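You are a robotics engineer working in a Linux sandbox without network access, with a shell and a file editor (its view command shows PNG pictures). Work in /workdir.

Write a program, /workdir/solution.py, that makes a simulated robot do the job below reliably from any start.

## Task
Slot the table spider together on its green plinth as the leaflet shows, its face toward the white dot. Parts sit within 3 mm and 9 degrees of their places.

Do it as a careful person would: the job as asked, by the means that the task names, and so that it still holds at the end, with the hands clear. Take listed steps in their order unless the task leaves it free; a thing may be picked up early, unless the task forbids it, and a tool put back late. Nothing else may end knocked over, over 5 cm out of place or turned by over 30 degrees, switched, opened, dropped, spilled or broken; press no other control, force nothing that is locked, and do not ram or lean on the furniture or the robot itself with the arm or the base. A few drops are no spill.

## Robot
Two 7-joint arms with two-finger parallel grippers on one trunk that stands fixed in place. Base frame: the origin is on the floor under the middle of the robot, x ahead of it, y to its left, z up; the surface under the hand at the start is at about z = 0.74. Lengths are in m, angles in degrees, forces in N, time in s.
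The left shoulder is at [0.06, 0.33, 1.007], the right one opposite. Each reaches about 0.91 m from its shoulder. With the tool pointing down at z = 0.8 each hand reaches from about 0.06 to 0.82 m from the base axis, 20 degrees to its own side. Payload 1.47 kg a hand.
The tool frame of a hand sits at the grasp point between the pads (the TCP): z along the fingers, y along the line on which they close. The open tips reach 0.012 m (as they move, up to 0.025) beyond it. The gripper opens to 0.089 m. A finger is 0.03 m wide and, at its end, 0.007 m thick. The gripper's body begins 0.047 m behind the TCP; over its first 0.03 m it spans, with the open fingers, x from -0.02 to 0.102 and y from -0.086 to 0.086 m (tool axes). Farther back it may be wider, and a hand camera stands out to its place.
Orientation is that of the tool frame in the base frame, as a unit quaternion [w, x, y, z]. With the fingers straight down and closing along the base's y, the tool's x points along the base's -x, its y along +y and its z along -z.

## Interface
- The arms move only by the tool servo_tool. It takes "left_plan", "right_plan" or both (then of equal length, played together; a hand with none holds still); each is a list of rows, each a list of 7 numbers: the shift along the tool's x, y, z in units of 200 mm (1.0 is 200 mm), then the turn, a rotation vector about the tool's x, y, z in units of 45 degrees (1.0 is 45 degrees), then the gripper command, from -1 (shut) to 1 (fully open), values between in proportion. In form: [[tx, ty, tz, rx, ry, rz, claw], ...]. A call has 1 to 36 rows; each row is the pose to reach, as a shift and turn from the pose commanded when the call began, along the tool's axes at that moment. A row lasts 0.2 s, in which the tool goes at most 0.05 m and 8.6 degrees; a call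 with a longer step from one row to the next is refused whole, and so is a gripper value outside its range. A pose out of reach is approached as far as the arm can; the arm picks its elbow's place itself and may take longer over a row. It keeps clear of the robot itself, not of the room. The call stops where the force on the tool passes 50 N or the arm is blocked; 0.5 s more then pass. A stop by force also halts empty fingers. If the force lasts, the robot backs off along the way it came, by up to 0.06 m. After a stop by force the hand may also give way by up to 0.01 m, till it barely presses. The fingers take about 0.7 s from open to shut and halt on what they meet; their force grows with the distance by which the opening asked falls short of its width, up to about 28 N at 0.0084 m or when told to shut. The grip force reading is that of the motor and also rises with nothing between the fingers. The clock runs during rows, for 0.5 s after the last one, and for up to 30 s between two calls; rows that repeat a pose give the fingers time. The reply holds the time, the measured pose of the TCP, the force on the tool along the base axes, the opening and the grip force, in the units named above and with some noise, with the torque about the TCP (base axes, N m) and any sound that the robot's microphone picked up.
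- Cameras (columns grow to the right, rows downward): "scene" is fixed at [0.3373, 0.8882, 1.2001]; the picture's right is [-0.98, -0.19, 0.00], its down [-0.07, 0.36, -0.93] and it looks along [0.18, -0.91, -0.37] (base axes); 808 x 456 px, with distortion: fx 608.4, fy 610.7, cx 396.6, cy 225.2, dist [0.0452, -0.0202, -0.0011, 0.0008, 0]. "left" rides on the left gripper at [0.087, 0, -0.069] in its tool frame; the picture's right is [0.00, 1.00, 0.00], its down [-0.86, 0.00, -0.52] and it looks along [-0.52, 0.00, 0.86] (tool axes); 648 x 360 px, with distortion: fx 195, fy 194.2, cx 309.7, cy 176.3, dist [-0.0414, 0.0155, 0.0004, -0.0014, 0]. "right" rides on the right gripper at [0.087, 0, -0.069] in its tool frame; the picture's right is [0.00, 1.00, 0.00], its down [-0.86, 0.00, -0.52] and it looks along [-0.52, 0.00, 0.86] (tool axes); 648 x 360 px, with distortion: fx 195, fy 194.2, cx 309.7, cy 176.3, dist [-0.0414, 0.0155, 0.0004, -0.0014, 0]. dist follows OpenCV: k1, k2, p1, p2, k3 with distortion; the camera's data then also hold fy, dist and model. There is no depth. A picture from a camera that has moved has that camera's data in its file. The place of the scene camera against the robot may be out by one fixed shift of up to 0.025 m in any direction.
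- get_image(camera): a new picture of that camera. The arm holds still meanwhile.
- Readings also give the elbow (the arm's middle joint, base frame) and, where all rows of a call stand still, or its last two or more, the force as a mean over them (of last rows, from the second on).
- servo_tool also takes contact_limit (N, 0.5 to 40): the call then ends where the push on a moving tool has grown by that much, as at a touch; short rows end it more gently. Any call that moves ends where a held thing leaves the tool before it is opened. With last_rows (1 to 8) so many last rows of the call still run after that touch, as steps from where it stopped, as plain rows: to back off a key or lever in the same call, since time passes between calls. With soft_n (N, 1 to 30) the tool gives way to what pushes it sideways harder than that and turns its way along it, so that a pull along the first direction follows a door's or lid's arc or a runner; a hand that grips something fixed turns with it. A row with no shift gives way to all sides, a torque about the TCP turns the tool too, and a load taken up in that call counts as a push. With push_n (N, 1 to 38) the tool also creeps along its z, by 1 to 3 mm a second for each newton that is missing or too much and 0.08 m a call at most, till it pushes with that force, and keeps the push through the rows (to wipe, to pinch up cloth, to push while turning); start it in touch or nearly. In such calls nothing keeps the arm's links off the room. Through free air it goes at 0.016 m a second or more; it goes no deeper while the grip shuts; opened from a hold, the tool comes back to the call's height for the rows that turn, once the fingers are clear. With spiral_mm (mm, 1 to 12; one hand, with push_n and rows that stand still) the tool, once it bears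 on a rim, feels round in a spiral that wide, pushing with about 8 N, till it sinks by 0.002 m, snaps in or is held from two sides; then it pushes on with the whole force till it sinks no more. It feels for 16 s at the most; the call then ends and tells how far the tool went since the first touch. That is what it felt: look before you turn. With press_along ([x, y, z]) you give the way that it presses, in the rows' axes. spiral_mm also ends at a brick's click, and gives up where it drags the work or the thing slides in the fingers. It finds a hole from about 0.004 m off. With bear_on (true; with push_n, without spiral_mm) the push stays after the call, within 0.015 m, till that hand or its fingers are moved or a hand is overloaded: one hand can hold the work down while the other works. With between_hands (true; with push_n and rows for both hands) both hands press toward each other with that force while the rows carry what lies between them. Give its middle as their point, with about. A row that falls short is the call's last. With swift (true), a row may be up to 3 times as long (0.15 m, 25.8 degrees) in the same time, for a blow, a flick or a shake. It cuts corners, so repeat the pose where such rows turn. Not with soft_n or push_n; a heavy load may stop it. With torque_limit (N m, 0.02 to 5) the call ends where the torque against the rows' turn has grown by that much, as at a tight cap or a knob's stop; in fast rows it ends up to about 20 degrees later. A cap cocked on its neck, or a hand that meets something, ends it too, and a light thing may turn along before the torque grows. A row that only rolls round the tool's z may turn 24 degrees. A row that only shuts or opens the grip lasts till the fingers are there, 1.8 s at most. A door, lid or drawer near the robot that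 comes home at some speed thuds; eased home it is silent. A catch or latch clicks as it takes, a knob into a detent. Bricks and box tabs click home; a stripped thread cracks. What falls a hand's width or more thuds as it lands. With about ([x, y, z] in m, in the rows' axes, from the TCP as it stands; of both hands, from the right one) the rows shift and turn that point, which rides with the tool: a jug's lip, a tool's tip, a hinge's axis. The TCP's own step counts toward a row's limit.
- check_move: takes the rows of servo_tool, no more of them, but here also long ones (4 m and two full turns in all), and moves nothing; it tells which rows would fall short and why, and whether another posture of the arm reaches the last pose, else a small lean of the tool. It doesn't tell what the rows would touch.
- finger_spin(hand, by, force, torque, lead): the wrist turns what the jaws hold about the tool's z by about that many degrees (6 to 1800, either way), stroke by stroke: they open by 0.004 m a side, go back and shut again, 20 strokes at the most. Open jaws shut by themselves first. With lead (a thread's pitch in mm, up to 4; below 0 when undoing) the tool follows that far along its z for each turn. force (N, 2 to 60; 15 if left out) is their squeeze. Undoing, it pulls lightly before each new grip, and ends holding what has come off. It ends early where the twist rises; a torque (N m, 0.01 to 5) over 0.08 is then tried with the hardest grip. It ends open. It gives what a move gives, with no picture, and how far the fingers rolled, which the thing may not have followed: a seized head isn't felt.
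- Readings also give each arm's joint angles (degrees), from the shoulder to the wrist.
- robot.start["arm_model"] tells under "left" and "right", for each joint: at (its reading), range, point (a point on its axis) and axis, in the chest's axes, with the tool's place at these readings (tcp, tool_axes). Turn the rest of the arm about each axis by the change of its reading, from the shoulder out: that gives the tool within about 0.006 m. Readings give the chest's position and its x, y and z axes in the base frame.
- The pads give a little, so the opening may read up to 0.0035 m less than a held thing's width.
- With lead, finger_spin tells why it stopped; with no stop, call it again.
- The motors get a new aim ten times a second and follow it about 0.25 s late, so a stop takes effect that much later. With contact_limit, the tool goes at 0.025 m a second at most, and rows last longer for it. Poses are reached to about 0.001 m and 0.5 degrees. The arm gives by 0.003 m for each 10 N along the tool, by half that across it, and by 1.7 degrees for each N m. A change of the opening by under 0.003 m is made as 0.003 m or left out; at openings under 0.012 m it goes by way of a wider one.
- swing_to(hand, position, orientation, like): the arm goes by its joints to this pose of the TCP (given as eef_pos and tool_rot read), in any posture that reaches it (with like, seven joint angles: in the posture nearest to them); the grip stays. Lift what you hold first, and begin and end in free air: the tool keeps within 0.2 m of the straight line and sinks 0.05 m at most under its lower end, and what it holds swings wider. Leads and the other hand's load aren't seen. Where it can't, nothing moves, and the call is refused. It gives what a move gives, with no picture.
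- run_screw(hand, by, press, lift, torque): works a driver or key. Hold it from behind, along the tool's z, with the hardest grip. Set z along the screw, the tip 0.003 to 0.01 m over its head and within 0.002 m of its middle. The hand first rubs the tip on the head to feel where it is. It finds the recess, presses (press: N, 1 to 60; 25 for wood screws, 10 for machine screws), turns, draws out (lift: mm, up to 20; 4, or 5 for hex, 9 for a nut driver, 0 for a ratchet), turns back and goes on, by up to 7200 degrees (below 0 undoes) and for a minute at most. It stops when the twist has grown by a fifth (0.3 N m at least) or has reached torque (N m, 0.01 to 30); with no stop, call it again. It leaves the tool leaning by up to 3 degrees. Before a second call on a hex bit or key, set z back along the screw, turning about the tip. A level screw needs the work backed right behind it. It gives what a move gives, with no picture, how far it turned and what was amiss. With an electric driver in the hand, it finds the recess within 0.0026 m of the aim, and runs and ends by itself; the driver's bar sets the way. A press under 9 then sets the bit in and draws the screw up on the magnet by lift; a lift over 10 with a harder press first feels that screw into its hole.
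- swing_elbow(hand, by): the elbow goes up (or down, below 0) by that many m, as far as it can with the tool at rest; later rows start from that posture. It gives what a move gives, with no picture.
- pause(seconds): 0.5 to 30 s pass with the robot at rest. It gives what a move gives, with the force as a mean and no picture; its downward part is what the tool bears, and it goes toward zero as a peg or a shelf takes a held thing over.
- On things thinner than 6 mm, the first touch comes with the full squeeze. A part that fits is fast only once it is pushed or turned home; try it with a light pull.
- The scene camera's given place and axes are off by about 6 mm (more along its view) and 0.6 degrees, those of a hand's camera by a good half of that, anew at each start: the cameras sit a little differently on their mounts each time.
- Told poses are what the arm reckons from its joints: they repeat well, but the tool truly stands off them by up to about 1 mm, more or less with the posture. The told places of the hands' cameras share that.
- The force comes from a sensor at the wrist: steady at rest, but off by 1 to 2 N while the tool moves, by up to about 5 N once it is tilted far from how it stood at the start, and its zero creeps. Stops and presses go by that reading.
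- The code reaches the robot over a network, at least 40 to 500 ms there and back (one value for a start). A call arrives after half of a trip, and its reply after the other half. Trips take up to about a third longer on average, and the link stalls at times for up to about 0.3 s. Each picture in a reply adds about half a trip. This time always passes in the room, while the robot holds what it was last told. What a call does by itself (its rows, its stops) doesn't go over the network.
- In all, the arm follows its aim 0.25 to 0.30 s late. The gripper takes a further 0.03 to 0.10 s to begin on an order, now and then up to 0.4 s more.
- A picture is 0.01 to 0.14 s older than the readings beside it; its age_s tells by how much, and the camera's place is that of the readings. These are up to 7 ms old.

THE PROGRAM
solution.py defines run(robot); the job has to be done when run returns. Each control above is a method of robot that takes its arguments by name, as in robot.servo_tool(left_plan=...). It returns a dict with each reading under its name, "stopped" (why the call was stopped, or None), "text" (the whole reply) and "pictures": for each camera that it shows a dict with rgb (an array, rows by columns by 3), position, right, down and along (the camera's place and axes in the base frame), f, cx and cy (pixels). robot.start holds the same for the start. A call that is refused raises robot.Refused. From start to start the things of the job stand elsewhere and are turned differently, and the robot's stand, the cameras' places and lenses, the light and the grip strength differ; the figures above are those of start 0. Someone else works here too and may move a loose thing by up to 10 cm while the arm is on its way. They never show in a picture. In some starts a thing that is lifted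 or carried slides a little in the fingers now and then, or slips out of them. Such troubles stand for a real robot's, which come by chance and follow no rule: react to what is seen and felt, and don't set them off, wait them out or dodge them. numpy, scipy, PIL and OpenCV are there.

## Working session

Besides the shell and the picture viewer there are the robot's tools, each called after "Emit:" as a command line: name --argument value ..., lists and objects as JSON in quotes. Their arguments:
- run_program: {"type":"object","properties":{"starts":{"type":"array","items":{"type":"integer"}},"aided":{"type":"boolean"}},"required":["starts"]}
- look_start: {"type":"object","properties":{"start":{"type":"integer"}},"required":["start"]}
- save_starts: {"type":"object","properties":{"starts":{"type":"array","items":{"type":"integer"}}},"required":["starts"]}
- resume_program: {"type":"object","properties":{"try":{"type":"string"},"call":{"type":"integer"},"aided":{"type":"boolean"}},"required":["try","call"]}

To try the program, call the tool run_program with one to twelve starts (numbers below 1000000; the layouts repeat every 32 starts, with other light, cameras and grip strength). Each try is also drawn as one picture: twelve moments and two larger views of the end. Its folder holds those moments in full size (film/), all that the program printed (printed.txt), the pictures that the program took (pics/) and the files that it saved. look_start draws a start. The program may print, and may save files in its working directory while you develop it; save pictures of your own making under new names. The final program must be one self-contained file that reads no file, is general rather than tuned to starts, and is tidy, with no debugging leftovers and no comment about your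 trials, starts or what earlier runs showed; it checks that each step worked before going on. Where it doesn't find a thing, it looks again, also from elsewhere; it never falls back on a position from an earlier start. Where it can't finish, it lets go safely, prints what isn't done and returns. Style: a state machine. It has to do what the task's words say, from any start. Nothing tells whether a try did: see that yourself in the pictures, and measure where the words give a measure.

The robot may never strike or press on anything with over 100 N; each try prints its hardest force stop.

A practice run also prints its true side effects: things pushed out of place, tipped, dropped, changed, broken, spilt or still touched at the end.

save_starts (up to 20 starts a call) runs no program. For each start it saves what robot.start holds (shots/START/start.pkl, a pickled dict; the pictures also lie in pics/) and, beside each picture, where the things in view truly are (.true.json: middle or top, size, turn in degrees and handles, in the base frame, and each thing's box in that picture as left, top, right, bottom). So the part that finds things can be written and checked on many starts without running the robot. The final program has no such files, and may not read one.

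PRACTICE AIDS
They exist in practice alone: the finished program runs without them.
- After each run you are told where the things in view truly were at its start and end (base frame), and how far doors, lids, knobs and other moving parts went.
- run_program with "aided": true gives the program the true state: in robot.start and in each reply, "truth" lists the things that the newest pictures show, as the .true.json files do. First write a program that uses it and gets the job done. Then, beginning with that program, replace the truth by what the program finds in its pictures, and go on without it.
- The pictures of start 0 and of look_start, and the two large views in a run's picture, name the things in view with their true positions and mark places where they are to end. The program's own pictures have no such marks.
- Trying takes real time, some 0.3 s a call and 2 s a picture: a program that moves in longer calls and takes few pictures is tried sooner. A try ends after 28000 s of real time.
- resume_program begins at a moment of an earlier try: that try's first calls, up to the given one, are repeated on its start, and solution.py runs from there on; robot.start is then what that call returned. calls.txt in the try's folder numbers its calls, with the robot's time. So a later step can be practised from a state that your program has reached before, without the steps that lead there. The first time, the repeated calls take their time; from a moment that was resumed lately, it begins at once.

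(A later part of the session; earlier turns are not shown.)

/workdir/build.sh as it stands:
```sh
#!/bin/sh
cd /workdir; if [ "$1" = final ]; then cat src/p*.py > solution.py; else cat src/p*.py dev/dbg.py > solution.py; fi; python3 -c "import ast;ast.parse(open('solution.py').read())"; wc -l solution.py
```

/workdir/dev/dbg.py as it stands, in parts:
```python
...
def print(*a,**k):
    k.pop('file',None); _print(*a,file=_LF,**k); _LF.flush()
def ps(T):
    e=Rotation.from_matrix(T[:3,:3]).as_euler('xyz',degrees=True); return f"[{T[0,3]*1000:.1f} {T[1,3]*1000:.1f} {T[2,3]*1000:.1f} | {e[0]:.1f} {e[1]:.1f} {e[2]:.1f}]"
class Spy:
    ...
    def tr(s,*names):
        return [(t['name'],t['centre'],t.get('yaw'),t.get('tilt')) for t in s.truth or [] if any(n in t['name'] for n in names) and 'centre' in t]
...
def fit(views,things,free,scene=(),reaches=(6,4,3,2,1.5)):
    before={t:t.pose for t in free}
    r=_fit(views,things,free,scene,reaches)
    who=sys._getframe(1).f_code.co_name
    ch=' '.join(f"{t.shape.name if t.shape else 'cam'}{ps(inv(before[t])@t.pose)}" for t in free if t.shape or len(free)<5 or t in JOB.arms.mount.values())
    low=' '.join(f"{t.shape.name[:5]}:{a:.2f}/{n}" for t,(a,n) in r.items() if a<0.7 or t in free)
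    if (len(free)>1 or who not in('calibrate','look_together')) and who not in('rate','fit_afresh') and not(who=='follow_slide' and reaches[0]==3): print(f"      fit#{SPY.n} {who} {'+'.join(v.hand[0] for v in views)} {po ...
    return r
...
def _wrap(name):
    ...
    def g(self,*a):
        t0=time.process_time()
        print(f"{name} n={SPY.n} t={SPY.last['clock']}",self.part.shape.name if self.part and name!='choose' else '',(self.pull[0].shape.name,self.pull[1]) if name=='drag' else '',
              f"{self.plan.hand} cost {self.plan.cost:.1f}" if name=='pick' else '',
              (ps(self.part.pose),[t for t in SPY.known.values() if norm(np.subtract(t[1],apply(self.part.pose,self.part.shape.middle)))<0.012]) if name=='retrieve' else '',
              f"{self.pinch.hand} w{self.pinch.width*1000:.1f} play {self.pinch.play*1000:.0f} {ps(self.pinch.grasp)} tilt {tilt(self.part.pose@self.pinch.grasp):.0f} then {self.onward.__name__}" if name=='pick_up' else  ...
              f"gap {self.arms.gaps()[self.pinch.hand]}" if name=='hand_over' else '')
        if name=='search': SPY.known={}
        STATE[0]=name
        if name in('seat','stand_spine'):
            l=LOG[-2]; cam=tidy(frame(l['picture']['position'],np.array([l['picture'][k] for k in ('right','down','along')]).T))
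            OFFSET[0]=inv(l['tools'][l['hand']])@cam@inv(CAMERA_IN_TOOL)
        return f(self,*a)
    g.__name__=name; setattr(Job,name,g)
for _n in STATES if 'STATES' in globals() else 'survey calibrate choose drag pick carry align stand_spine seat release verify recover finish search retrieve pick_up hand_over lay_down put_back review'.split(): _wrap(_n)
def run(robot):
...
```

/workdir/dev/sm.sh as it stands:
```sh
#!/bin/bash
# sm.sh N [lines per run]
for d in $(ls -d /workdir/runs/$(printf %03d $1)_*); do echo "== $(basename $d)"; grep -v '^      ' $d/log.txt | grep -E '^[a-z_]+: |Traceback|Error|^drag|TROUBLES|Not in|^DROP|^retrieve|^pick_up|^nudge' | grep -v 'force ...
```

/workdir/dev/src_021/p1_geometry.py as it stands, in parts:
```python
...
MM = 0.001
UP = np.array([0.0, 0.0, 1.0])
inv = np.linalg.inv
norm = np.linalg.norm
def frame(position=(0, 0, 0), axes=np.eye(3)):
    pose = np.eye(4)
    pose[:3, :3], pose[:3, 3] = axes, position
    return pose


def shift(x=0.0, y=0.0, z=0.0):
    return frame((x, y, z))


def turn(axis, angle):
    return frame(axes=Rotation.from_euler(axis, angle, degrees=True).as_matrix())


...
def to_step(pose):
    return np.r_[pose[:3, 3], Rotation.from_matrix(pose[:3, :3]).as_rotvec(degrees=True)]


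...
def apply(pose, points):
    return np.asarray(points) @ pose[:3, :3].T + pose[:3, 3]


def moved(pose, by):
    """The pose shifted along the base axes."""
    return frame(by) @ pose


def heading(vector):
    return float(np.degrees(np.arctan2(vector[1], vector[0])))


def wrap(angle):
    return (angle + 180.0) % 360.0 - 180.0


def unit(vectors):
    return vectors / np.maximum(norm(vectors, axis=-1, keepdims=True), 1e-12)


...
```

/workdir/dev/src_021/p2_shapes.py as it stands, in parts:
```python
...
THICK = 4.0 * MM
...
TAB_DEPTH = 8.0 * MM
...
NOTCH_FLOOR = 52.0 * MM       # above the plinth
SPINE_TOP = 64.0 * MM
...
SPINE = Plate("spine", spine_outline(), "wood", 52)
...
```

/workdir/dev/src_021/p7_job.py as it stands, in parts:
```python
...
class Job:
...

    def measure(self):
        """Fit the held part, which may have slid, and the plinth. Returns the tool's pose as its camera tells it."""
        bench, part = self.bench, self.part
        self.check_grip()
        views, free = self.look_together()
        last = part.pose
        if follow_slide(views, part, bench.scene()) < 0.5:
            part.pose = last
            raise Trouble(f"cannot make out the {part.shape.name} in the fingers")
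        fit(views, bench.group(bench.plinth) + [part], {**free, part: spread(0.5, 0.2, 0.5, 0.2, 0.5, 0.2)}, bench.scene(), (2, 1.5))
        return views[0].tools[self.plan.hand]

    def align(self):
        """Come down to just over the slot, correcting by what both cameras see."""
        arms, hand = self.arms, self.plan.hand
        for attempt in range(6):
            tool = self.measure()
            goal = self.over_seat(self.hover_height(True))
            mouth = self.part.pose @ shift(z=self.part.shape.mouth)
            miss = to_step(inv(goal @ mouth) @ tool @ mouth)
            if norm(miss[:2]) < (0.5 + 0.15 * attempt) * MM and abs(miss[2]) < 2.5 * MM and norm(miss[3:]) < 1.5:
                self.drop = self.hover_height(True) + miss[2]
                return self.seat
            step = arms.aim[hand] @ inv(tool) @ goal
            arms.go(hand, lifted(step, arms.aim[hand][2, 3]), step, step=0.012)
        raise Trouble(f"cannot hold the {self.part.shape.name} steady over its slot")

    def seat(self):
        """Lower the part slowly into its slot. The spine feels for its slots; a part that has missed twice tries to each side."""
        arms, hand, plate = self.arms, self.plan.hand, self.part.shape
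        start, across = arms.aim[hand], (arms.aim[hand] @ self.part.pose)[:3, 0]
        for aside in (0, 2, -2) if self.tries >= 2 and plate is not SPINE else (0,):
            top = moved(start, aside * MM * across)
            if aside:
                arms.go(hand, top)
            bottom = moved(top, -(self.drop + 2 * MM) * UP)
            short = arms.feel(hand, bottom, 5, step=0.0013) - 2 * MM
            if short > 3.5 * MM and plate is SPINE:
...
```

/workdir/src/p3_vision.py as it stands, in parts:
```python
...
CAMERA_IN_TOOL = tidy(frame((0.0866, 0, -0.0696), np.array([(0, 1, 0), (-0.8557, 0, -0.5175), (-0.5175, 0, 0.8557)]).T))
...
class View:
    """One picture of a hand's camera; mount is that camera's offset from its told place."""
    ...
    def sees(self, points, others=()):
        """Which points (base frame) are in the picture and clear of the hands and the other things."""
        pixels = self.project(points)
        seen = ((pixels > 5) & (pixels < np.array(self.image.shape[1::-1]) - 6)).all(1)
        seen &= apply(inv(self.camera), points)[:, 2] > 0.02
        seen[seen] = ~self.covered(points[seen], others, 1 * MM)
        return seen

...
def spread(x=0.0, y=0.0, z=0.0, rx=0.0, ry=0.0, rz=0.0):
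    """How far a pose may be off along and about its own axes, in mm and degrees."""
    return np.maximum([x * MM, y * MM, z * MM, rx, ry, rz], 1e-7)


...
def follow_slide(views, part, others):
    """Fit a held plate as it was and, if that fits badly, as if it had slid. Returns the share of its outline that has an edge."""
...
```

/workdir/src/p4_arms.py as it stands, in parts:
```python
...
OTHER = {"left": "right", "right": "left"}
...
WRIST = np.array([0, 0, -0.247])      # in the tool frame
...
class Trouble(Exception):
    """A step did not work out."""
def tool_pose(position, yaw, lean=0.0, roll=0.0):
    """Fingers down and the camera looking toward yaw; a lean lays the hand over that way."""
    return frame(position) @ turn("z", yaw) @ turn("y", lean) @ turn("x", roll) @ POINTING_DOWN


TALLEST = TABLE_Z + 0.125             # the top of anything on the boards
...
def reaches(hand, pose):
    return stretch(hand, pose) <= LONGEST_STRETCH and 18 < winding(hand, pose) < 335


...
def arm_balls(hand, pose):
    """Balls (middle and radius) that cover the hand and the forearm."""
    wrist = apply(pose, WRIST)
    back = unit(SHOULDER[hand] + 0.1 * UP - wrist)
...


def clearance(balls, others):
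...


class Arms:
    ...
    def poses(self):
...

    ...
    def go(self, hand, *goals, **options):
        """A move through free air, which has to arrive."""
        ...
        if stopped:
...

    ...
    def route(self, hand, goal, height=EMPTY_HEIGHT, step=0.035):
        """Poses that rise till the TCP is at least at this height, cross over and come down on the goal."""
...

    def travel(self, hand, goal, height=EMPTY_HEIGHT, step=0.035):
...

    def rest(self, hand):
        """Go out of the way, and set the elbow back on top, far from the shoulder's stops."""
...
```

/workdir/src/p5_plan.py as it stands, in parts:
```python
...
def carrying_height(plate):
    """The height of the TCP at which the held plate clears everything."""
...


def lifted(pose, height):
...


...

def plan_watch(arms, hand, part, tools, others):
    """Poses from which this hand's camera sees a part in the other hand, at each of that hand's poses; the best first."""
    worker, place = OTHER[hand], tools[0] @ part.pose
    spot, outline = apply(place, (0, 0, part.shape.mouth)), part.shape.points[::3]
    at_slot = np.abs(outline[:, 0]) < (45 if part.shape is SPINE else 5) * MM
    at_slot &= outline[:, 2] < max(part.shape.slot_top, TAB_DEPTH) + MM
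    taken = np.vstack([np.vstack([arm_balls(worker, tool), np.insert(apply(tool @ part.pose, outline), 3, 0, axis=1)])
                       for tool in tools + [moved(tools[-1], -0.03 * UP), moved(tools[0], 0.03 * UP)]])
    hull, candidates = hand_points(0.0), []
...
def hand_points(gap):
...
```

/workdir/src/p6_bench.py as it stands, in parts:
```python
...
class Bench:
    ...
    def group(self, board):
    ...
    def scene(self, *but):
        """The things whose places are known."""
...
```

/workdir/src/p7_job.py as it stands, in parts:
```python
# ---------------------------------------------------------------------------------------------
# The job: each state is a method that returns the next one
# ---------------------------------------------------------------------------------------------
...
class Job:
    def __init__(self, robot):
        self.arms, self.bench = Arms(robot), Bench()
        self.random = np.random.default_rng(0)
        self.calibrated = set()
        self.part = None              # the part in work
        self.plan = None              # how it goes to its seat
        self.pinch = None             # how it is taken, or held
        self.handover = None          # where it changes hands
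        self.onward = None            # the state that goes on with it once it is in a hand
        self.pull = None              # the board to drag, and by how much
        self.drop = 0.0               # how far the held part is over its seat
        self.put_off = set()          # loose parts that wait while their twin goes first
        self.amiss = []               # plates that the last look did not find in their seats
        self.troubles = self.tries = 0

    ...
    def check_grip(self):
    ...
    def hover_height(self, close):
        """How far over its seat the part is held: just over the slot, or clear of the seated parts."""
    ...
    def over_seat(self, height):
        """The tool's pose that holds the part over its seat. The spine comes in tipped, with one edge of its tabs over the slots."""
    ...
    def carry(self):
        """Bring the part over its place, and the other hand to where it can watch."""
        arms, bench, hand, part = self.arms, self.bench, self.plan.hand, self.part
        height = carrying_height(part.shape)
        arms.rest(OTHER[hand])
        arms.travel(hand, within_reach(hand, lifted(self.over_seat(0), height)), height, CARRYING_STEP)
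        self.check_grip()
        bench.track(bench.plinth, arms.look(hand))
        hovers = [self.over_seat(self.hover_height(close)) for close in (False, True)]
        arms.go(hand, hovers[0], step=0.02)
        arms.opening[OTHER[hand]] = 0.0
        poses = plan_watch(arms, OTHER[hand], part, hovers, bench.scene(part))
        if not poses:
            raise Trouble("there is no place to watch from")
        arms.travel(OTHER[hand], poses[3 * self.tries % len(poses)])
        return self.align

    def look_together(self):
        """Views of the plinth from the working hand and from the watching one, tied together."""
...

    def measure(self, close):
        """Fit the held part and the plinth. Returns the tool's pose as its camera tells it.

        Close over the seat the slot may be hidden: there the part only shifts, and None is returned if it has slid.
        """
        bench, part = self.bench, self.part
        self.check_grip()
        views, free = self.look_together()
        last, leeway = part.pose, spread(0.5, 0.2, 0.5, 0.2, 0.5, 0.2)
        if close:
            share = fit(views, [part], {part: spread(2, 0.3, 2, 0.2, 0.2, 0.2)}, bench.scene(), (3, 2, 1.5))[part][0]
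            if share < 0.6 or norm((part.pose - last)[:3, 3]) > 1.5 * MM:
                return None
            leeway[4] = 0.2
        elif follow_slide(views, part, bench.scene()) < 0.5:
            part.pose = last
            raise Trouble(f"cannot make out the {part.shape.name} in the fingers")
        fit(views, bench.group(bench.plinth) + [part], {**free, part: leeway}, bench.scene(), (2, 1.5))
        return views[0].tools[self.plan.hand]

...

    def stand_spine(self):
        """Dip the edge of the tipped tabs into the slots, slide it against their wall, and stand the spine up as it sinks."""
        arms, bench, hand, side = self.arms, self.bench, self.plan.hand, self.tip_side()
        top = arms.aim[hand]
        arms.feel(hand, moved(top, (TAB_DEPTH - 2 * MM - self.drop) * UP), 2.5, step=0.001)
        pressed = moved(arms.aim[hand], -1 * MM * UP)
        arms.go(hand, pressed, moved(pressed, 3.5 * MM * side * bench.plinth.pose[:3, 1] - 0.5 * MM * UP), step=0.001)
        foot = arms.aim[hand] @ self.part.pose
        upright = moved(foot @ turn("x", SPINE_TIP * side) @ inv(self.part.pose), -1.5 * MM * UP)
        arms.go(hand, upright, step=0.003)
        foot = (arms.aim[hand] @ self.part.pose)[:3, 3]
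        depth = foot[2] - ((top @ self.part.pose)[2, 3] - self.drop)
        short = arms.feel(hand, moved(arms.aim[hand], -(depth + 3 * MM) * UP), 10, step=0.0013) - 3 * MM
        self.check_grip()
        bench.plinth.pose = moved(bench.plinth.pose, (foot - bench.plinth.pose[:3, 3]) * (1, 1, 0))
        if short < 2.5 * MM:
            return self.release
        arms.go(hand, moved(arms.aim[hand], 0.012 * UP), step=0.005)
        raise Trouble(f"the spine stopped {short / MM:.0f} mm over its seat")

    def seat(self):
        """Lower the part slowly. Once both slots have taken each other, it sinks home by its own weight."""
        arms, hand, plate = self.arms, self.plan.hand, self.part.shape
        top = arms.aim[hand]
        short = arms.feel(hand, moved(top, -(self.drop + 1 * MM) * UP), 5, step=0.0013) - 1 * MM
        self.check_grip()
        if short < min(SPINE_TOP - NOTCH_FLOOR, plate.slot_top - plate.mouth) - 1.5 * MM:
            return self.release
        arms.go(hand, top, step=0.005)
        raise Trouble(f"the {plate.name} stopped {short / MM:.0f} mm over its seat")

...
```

View /workdir/dev/a.png

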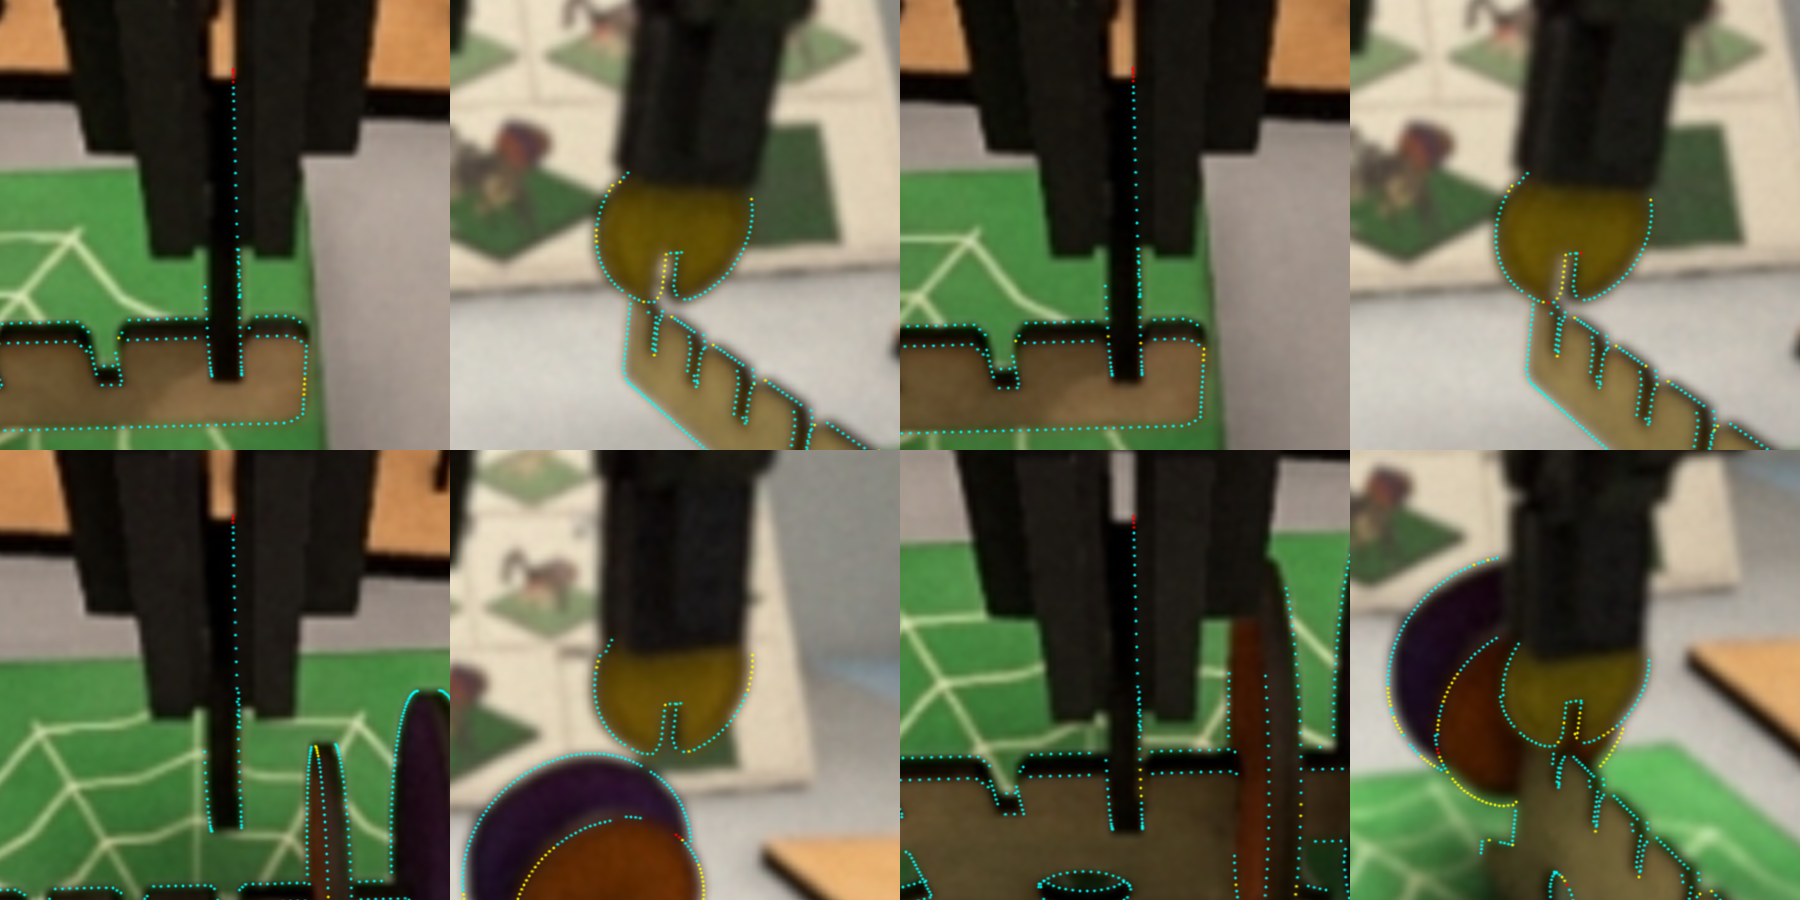

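```bash
cd /workdir && python3 - <<'E'
p='src/p5_plan.py'; s=open(p).read()
old=s[s.index('def plan_watch('):s.index('# ---------------------------------------------------------------------------------------------\n# Planning how to get a fallen')]
new='''def shown_to(watcher, part, tool):
    """The holding tool's pose, turned about the vertical so that a round plate faces the watcher's camera squarely."""
    place = tool @ part.pose
    middle = apply(place, part.shape.middle)
    angle = wrap(2 * (heading(apply(watcher, CAMERA_IN_TOOL[:3, 3]) - middle) - heading(place[:3, 1]))) / 2
    turned = frame(middle) @ turn("z", angle) @ frame(-middle) @ tool
    return turned if part.shape.round and reaches(part.bearer, turned) else tool


def plan_watch(arms, hand, part, high, low, others):
    """Poses from which this hand's camera sees a part that the other hand holds high and low over its seat; the best first."""
    worker, place = OTHER[hand], high @ part.pose
    spot, outline = apply(place, (0, 0, part.shape.mouth)), part.shape.points[::3]
    at_slot = np.abs(outline[:, 0]) < (45 if part.shape is SPINE else 5) * MM
    at_slot &= outline[:, 2] < max(part.shape.slot_top, TAB_DEPTH) + MM
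    taken = np.vstack([np.vstack([arm_balls(worker, tool), np.insert(apply(tool @ part.pose, outline), 3, 0, axis=1)])
                       for tool in (moved(low, -0.03 * UP), low, high, moved(high, 0.03 * UP))])
    hull, candidates = hand_points(0.0), []
    for bearing, distance, aside, lean in product(range(0, 360, 12), (0.15, 0.18, 0.21, 0.25), (-50, -35, -20, 20, 35, 50), (0, -20, -40)):
        if abs(place[:3, 1] @ turn("z", bearing)[:3, 0]) < 0.45:
            continue
        pose = tool_pose((0, 0, 0), bearing + aside, lean)
        eye = apply(frame(spot) @ turn("z", bearing), (-distance, 0, 0.3 * distance))
        pose = lifted(moved(pose, eye - apply(pose, CAMERA_IN_TOOL[:3, 3])), TALLEST + 0.015 - apply(pose, hull)[:, 2].min())
        camera = pose @ CAMERA_IN_TOOL
        local = apply(inv(camera), spot)
        in_view = local[2] > 0.8 * abs(local[0]) + 0.01 and local[2] > 1.5 * abs(local[1])
        in_room = max(pose[0, 3], camera[0, 3]) < spot[0] + 0.1 and norm(apply(pose, WRIST)[:2]) > 0.27
        if in_view and in_room and reaches(hand, pose) and clearance(arm_balls(hand, pose), taken) > 0.025:
            candidates.append(((unit(camera[:3, 3] - spot) @ place[:3, 1]) ** 2 / norm(local), pose))
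    candidates.sort(key=lambda candidate: -candidate[0])

    def worth(size, pose):
        shown, camera = shown_to(pose, part, high), pose @ CAMERA_IN_TOOL
        gaps = [clearance(arm_balls(hand, passed), taken) for passed in arms.route(hand, pose)]
        if min(*gaps, clearance(arm_balls(hand, pose), arm_balls(worker, shown))) < 0.015:
            return 0
        picture = dict(zip(("right", "down", "along", "position"), camera[:3].T), rgb=np.zeros((360, 648, 3)), f=195, cx=310, cy=176)
        above, below = (View(picture, hand, arms.mount[hand], {worker: tool}, {hand: 0.0, worker: THICK})
                        .sees(apply(tool @ part.pose, outline), others) for tool in (shown, low))
        askew = part.shape.round * abs(unit(apply(inv(shown @ part.pose), camera[:3, 3]))[0])
        return size * above.mean() * above[at_slot].mean() * (1 + below.mean()) * (1 - askew)

    ranked = sorted(((worth(*candidate), candidate[1]) for candidate in candidates[:70]), key=lambda entry: -entry[0])
    return [pose for value, pose in ranked if value > 0.6 * ranked[0][0]]


'''
open(p,'w').write(s.replace(old,new))
p='src/p7_job.py'; s=open(p).read()
s=s.replace("""        hovers = [self.over_seat(self.hover_height(close)) for close in (False, True)]
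        arms.go(hand, hovers[0], step=0.02)
""","""        high, low = (self.over_seat(self.hover_height(close)) for close in (False, True))
        arms.go(hand, high, step=0.02)
""").replace("part, hovers, bench.scene(part))","part, high, low, bench.scene(part))")
s=s.replace("""        arms.travel(OTHER[hand], poses[3 * self.tries % len(poses)])
        return self.align
""","""        arms.travel(OTHER[hand], poses[3 * self.tries % len(poses)])
        return self.measure
""")
old=s[s.index('    def measure(self'):s.index('    def stand_spine(self')]
new='''    def measure(self):
        """Show the part's slot to the watching hand, and find how the part lies in the fingers."""
        arms, bench, hand, part = self.arms, self.bench, self.plan.hand, self.part
        high = self.over_seat(self.hover_height(False))
        arms.go(hand, high, shown_to(arms.aim[OTHER[hand]], part, high), step=0.015)
        self.check_grip()
        views, free = self.look_together()
        last = part.pose
        if follow_slide(views, part, bench.scene()) < 0.5:
            part.pose = last
            raise Trouble(f"cannot make out the {part.shape.name} in the fingers")
        fit(views, bench.group(bench.plinth) + [part], {**free, part: spread(0.5, 0.2, 0.5, 0.2, 0.5, 0.2)}, bench.scene(), (2, 1.5))
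        self.tool = views[0].tools[hand]
        return self.align

    def align(self):
        """Come down to just over the slot and correct there, unless the part has slid in the fingers meanwhile."""
        arms, bench, hand, part = self.arms, self.bench, self.plan.hand, self.part
        for attempt in range(5):
            step = arms.aim[hand] @ inv(self.tool) @ self.over_seat(self.hover_height(True))
            arms.go(hand, lifted(step, arms.aim[hand][2, 3]), step, step=0.012)
            self.check_grip()
            views, _ = self.look_together()
            self.tool, measured = views[0].tools[hand], part.pose
            share, count = fit(views, [part], {part: spread(2, 0.3, 2, 0.1, 0.1, 0.1)}, bench.scene(), (4, 3, 2, 1.5))[part]
            slide, part.pose = to_step(inv(measured) @ part.pose), measured @ shift(y=(inv(measured) @ part.pose)[1, 3])
            if count > 60 and (share < 0.5 or norm(slide[:3]) > 2.2 * MM) and self.slides < 3:
                self.slides += 1
                return self.measure
            mouth = part.pose @ shift(z=part.shape.mouth)
            miss = to_step(inv(self.over_seat(self.hover_height(True)) @ mouth) @ self.tool @ mouth)
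            if norm(miss[:2]) < (0.45 + 0.15 * attempt) * MM and abs(miss[2]) < 1.5 * MM and norm(miss[3:]) < 1.5:
                self.drop = self.hover_height(True) + miss[2]
                return self.stand_spine if part.shape is SPINE else self.seat
        raise Trouble(f"cannot hold the {part.shape.name} steady over its slot")

'''
s=s.replace(old,new)
s=s.replace("""        if short < min(SPINE_TOP - NOTCH_FLOOR, plate.slot_top - plate.mouth) - 1.5 * MM:
""","""        if short < SPINE_TOP - NOTCH_FLOOR + plate.slot_top - plate.mouth - 5 * MM:
""")
s=s.replace("""        self.drop = 0.0 ""","""        self.tool = None              # the working tool's pose as its camera last told it
        self.slides = 0               # how often the part has slid over its seat
        self.drop = 0.0 """)
s=s.replace("""        height = carrying_height(part.shape)
        arms.rest(OTHER[hand])""","""        height, self.slides = carrying_height(part.shape), 0
        arms.rest(OTHER[hand])""")
open(p,'w').write(s)
p='dev/dbg.py'; s=open(p).read()
s=s.replace("carry align stand_spine","carry measure align stand_spine")
s=s.replace("""            OFFSET[0]=inv(l['tools'][l['hand']])@cam@inv(CAMERA_IN_TOOL)
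""","""            OFFSET[0]=inv(l['tools'][l['hand']])@cam@inv(CAMERA_IN_TOOL)
            c=apply(self.tool@self.part.pose,self.part.shape.middle)
            print('      HELD',ps(self.part.pose),[(((np.array(t[1])-c)*1000).round(1),t[3]) for t in SPY.tr('') if norm(np.subtract(t[1],c))<0.012])
""")
open(p,'w').write(s)
E
cat > dev/seat.sh <<'E'
#!/bin/bash
for d in $(ls -d /workdir/runs/$(printf %03d $1)_*); do echo; echo -n "== $(basename $d)"; awk '/^carry n/{m=0;a=0} /^measure n/{m++} /fit#.* align/{a++} /^seat n|^stand_spine n/{printf "\n%s %s m%d a%d:", $2,substr($4,1,3),m,a} /^      HELD/{gsub(/ +/," "); printf " rot %s%s", $7, $0} /^      @/{gsub(/ +/," "); printf " %s", $0} /^seat:|^stand_spine:/{printf " STOP"}' $d/log.txt | sed -E 's/ @ [0-9]+//g; s/\] \[[^]]*\] F \[[^]]*\]/]/g; s/HELD \[[^]]*\]//; s/array//; s/[(),]//g; s/  +/ /g; s/\[ /[/g' | cut -c1-150; done
E
./build.sh
```

```text
1896 solution.py
```

Emit:
run_program --starts '[11,8]' --aided true

```text
start 11: the program ran to its end; ended at 902 s after 472 calls; force stops 0; side effects: none; picture: runs/024_start11/film.png
truly, at the start (base frame, m): web plinth middle [0.742, -0.094, 0.747], turned -83.0 degrees; spider spine middle [0.763, -0.375, 0.78], turned -90.0 degrees; spider face middle [0.588, -0.379, 0.771], turned -90.0 degrees; short leg pair middle [0.54, 0.232, 0.786], turned -90.0 degrees; long leg pair middle [0.676, 0.193, 0.799], turned -90.0 degrees; long leg pair middle [0.756, 0.193, 0.799], turned -90.0 degrees; short leg pair middle [0.606, 0.152, 0.786], turned -90.0 degrees; small body disc middle [0.588, -0.459, 0.765], turned -90.0 degrees; medium body disc middle [0.588, -0.294, 0.773], turned -90.0 degrees; large body disc middle [0.668,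 -0.369, 0.78], turned -90.0 degrees; medium body disc middle [0.668, -0.464, 0.773], turned -90.0 degrees; small body disc middle [0.668, -0.284, 0.765], turned -90.0 degrees; leg rack middle [0.656, 0.193, 0.746], turned -90.0 degrees; disc rack middle [0.688, -0.374, 0.746], turned -90.0 degrees
truly, at the end (base frame, m): web plinth middle [0.754, -0.087, 0.747], turned -81.0 degrees; spider spine middle [0.755, -0.087, 0.78], turned 9.0 degrees; spider face middle [0.665, -0.102, 0.821], turned -81.0 degrees; short leg pair middle [0.685, -0.098, 0.796], turned 99.0 degrees; long leg pair middle [0.725, -0.092, 0.809], turned -81.0 degrees; long leg pair middle [0.705, -0.095, 0.809], turned -81.0 degrees; short leg pair middle [0.744, -0.089, 0.796], turned -81.0 degrees; small body disc middle [0.843, -0.073, 0.811], turned -81.0 degrees; medium body disc middle [0.823, -0.076, 0.817], turned -81.0 degrees; large body disc middle [0.804, -0.079, 0.822], turned -81.0 degrees; medium body disc middle [0.784, -0.082, 0.817], turned -81.0 degrees; small body disc middle [0.764, -0.085, 0.811], turned -81.0 degrees; disc rack middle [0.687, -0.374, 0.746], turned -90.0 degrees; leg rack middle [0.656, 0.193, 0.746], turned -90.0 degrees
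TROUBLES 4 seated 11

start 8: the program ran to its end; ended at 836 s after 427 calls; force stops 0; side effects: none; picture: runs/024_start8/film.png
truly, at the start (base frame, m): web plinth middle [0.677, -0.151, 0.747], turned 83.0 degrees; spider spine middle [0.766, -0.424, 0.78], turned -88.0 degrees; spider face middle [0.592, -0.434, 0.771], turned -88.0 degrees; short leg pair middle [0.564, 0.165, 0.786], turned -89.0 degrees; long leg pair middle [0.7, 0.127, 0.799], turned -89.0 degrees; long leg pair middle [0.78, 0.129, 0.799], turned -89.0 degrees; short leg pair middle [0.631, 0.086, 0.786], turned -89.0 degrees; small body disc middle [0.594, -0.514, 0.765], turned -88.0 degrees; medium body disc middle [0.589, -0.349, 0.773], turned -88.0 degrees; large body disc middle [0.671, -0.422, 0.78], turned -88.0 degrees; medium body disc middle [0.674, -0.517, 0.773], turned -88.0 degrees; small body disc middle [0.669, -0.337, 0.765], turned -88.0 degrees
truly, at the end (base frame, m): web plinth middle [0.677, -0.152, 0.747], turned 83.0 degrees; spider spine middle [0.676, -0.152, 0.78], turned 173.0 degrees; spider face middle [0.766, -0.164, 0.821], turned -97.0 degrees; short leg pair middle [0.746, -0.161, 0.796], turned -97.0 degrees; long leg pair middle [0.706, -0.156, 0.809], turned -97.0 degrees; long leg pair middle [0.726, -0.158, 0.809], turned -98.0 degrees; short leg pair middle [0.686, -0.153, 0.796], turned -98.0 degrees; small body disc middle [0.587, -0.141, 0.811], turned -97.0 degrees; medium body disc middle [0.607, -0.143, 0.817], turned -98.0 degrees; large body disc middle [0.627, -0.146, 0.822], turned -97.0 degrees; medium body disc middle [0.647, -0.148, 0.817], turned -97.0 degrees; small body disc middle [0.666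, -0.151, 0.811], turned -97.0 degrees; disc rack middle [0.692, -0.426, 0.746], turned -88.0 degrees; leg rack middle [0.668, 0.128, 0.746], turned -88.0 degrees
TROUBLES 3 seated 11
```

```bash
cd /workdir; ls; wc -l src/*.py; bash dev/sm.sh 24; bash dev/seat.sh 24
```

```text
build.sh
dev
fb.sh
pics
runs
shots
solution.py
src
start0
   70 src/p1_geometry.py
  192 src/p2_shapes.py
  329 src/p3_vision.py
  129 src/p3b_loose.py
  198 src/p4_arms.py
  236 src/p5_plan.py
  132 src/p6_bench.py
  531 src/p7_job.py
 1817 total
== 024_start11
drag n=49 small disc ('plinth', ([-0.14, 0. , 0. ])) 
carry: SLIP right row 4
retrieve n=82 small disc ('[588.1 -458.7 743.7 | -0.6 2.2 88.5]' true [0.587, -0.458, 0.765], -90.0, 0)]) 
pick_up n=82 small disc right w4.0 play 24 tilt 2 then carry 
carry: SLIP right row 1
retrieve n=160 large disc ('[668.2 -368.4 743.0 | 0.3 0.9 -90.9]' true [0.667, -0.369, 0.78], -90.0, 0)]) 
pick_up n=160 large disc right w4.0 play 24 tilt 1 then carry 
carry: SLIP left row 13
retrieve n=365 short leg pair ('[544.0 175.9 755.5 | 90.0 -0.0 93.3]' true [0.587, 0.178, 0.755], -87.0, 90)]) 
pick_up n=365 short leg pair right w7.8 play 12 tilt 0 then hand_over 
hand_over: SLIP right row 7
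retrieve n=386 short leg pair ('[541.5 175.8 755.4 | 90.0 -0.0 92.5]' true [0.584, 0.177, 0.755], -88.0, 90)]) 
pick_up n=386 short leg pair left w7.9 play 12 tilt 0 then hand_over 
TROUBLES 4 seated 11 cpu 126
== 024_start8
drag n=50 small disc ('plinth', ([-0.09, 0.02, 0. ])) 
verify: the medium disc does not sit right
retrieve n=191 medium disc ('[559.4 -129.3 787.7 | 0.2 0.3 -97.1]' true [0.559, -0.13, 0.817], -97.0, 0)]) 
verify: the small disc does not sit right
retrieve n=233 small disc ('[578.6 -132.5 791.5 | 0.9 -1.9 -97.6]' true [0.578, -0.132, 0.811], -97.0, 0)]) 
drag n=293 long leg pair ('leg rack', ([-0.02, 0. , 0. ])) 
carry: SLIP right row 17
retrieve n=378 face ('[626.4 -322.9 753.2 | 0.2 0.5 -91.1]' true [0.626, -0.323, 0.78], -91.0, 0)]) 
pick_up n=378 face right w4.0 play 24 tilt 1 then carry 
TROUBLES 3 seated 11 cpu 113

== 024_start11
n=40 spi m1 a1: rot -10.0 [[0.1 0.2 0.5] 15] [-0.3 0.7 7.4] [0.1 -1. 6.3] [-0. -2.3 3.1] [0.3 -2.2 0.2]
n=100 sma m1 a1: rot 3.1 [[0.1 -0.2 -1.2] 1] [-0.2 -1.4 0.6]
n=133 med m1 a4: rot 0.2 [[-0.2 0.5 -1.3] 1] [0.6 1.1 1.4]
n=179 lar m1 a2: rot -0.3 [[0.6 -0.5 -0.2] 2] [-0.6 0.5 0.3]
n=224 med m4 a5: rot -2.8 [[0.2 1. -1.9] 3] [-1. -0.1 8.1]
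n=251 sma m1 a2: rot -2.3 [[0. -0.2 -1.3] 2] [-0.1 0. 2. ]
n=280 sho m1 a2: rot -0.2 [[0.6 -0. -0.9] 0] [0.1 0.5 0.5]
n=313 lon m1 a4: rot 0.5 [[1. 0.1 0.3] 0] [0.1 -0.5 -0. ]
n=337 lon m1 a1: rot -9.7 [[0.5 -0.4 0.6] 0] [0.6 0.1 -0.3]
n=415 sho m1 a1: rot -1.0 [[0.9 -0.5 0.5] 1] [0. -0.2 -0. ]
n=442 fac m1 a2: rot 0.5 [[-0.2 0.8 1.3] 0] [0.2 -0.2 -0.6]

== 024_start8
n=41 spi m1 a1: rot -10.2 [[-0.6 -0.2 -0.3] 15] [-0.4 -1.6 7.6] [-0.5 0.4 7. ] [-0.9 2.1 5.1] [-0.9 1.6 0.3]
n=88 sma m1 a4: rot 0.4 [[-1. -0.6 -0.4] 0] [-0.2 -0.1 -0.2]
n=112 med m1 a1: rot 0.8 [[-0.4 0.4 0. ] 1] [0. 0. 0.6]
n=142 lar m1 a3: rot 0.7 [[-0.9 0.6 -0. ] 1] [-1. 0.1 -0.5]
n=172 med m1 a3: rot 0.0 [[-1.1 0.9 -1.3] 1] [-0.4 0.1 0.8]
n=214 sma m1 a2: rot 0.4 [[-1.3 0.8 -1.1] 0] [-0.2 0.5 0.3]
n=257 sho m1 a3: rot -8.1 [[1.3 -0.2 -1.7] 1] [0.8 -0.3 1.5]
n=287 lon m2 a2: rot -18.2 [[0.8 -1. -0.8] 1] [0.2 -0.4 1.6]
n=322 lon m1 a1: rot -32.1 [[0.4 -0.3 0.2] 0] [0.6 0.2 1.9]
n=349 sho m1 a2: rot -31.3 [[0.9 0.4 0.8] 0] [0. -0.3 0.7]
n=397 fac m1 a2: rot 0.3 [[-0.5 0.4 1.4] 1] [0.2 -0.3 -1.7]
```

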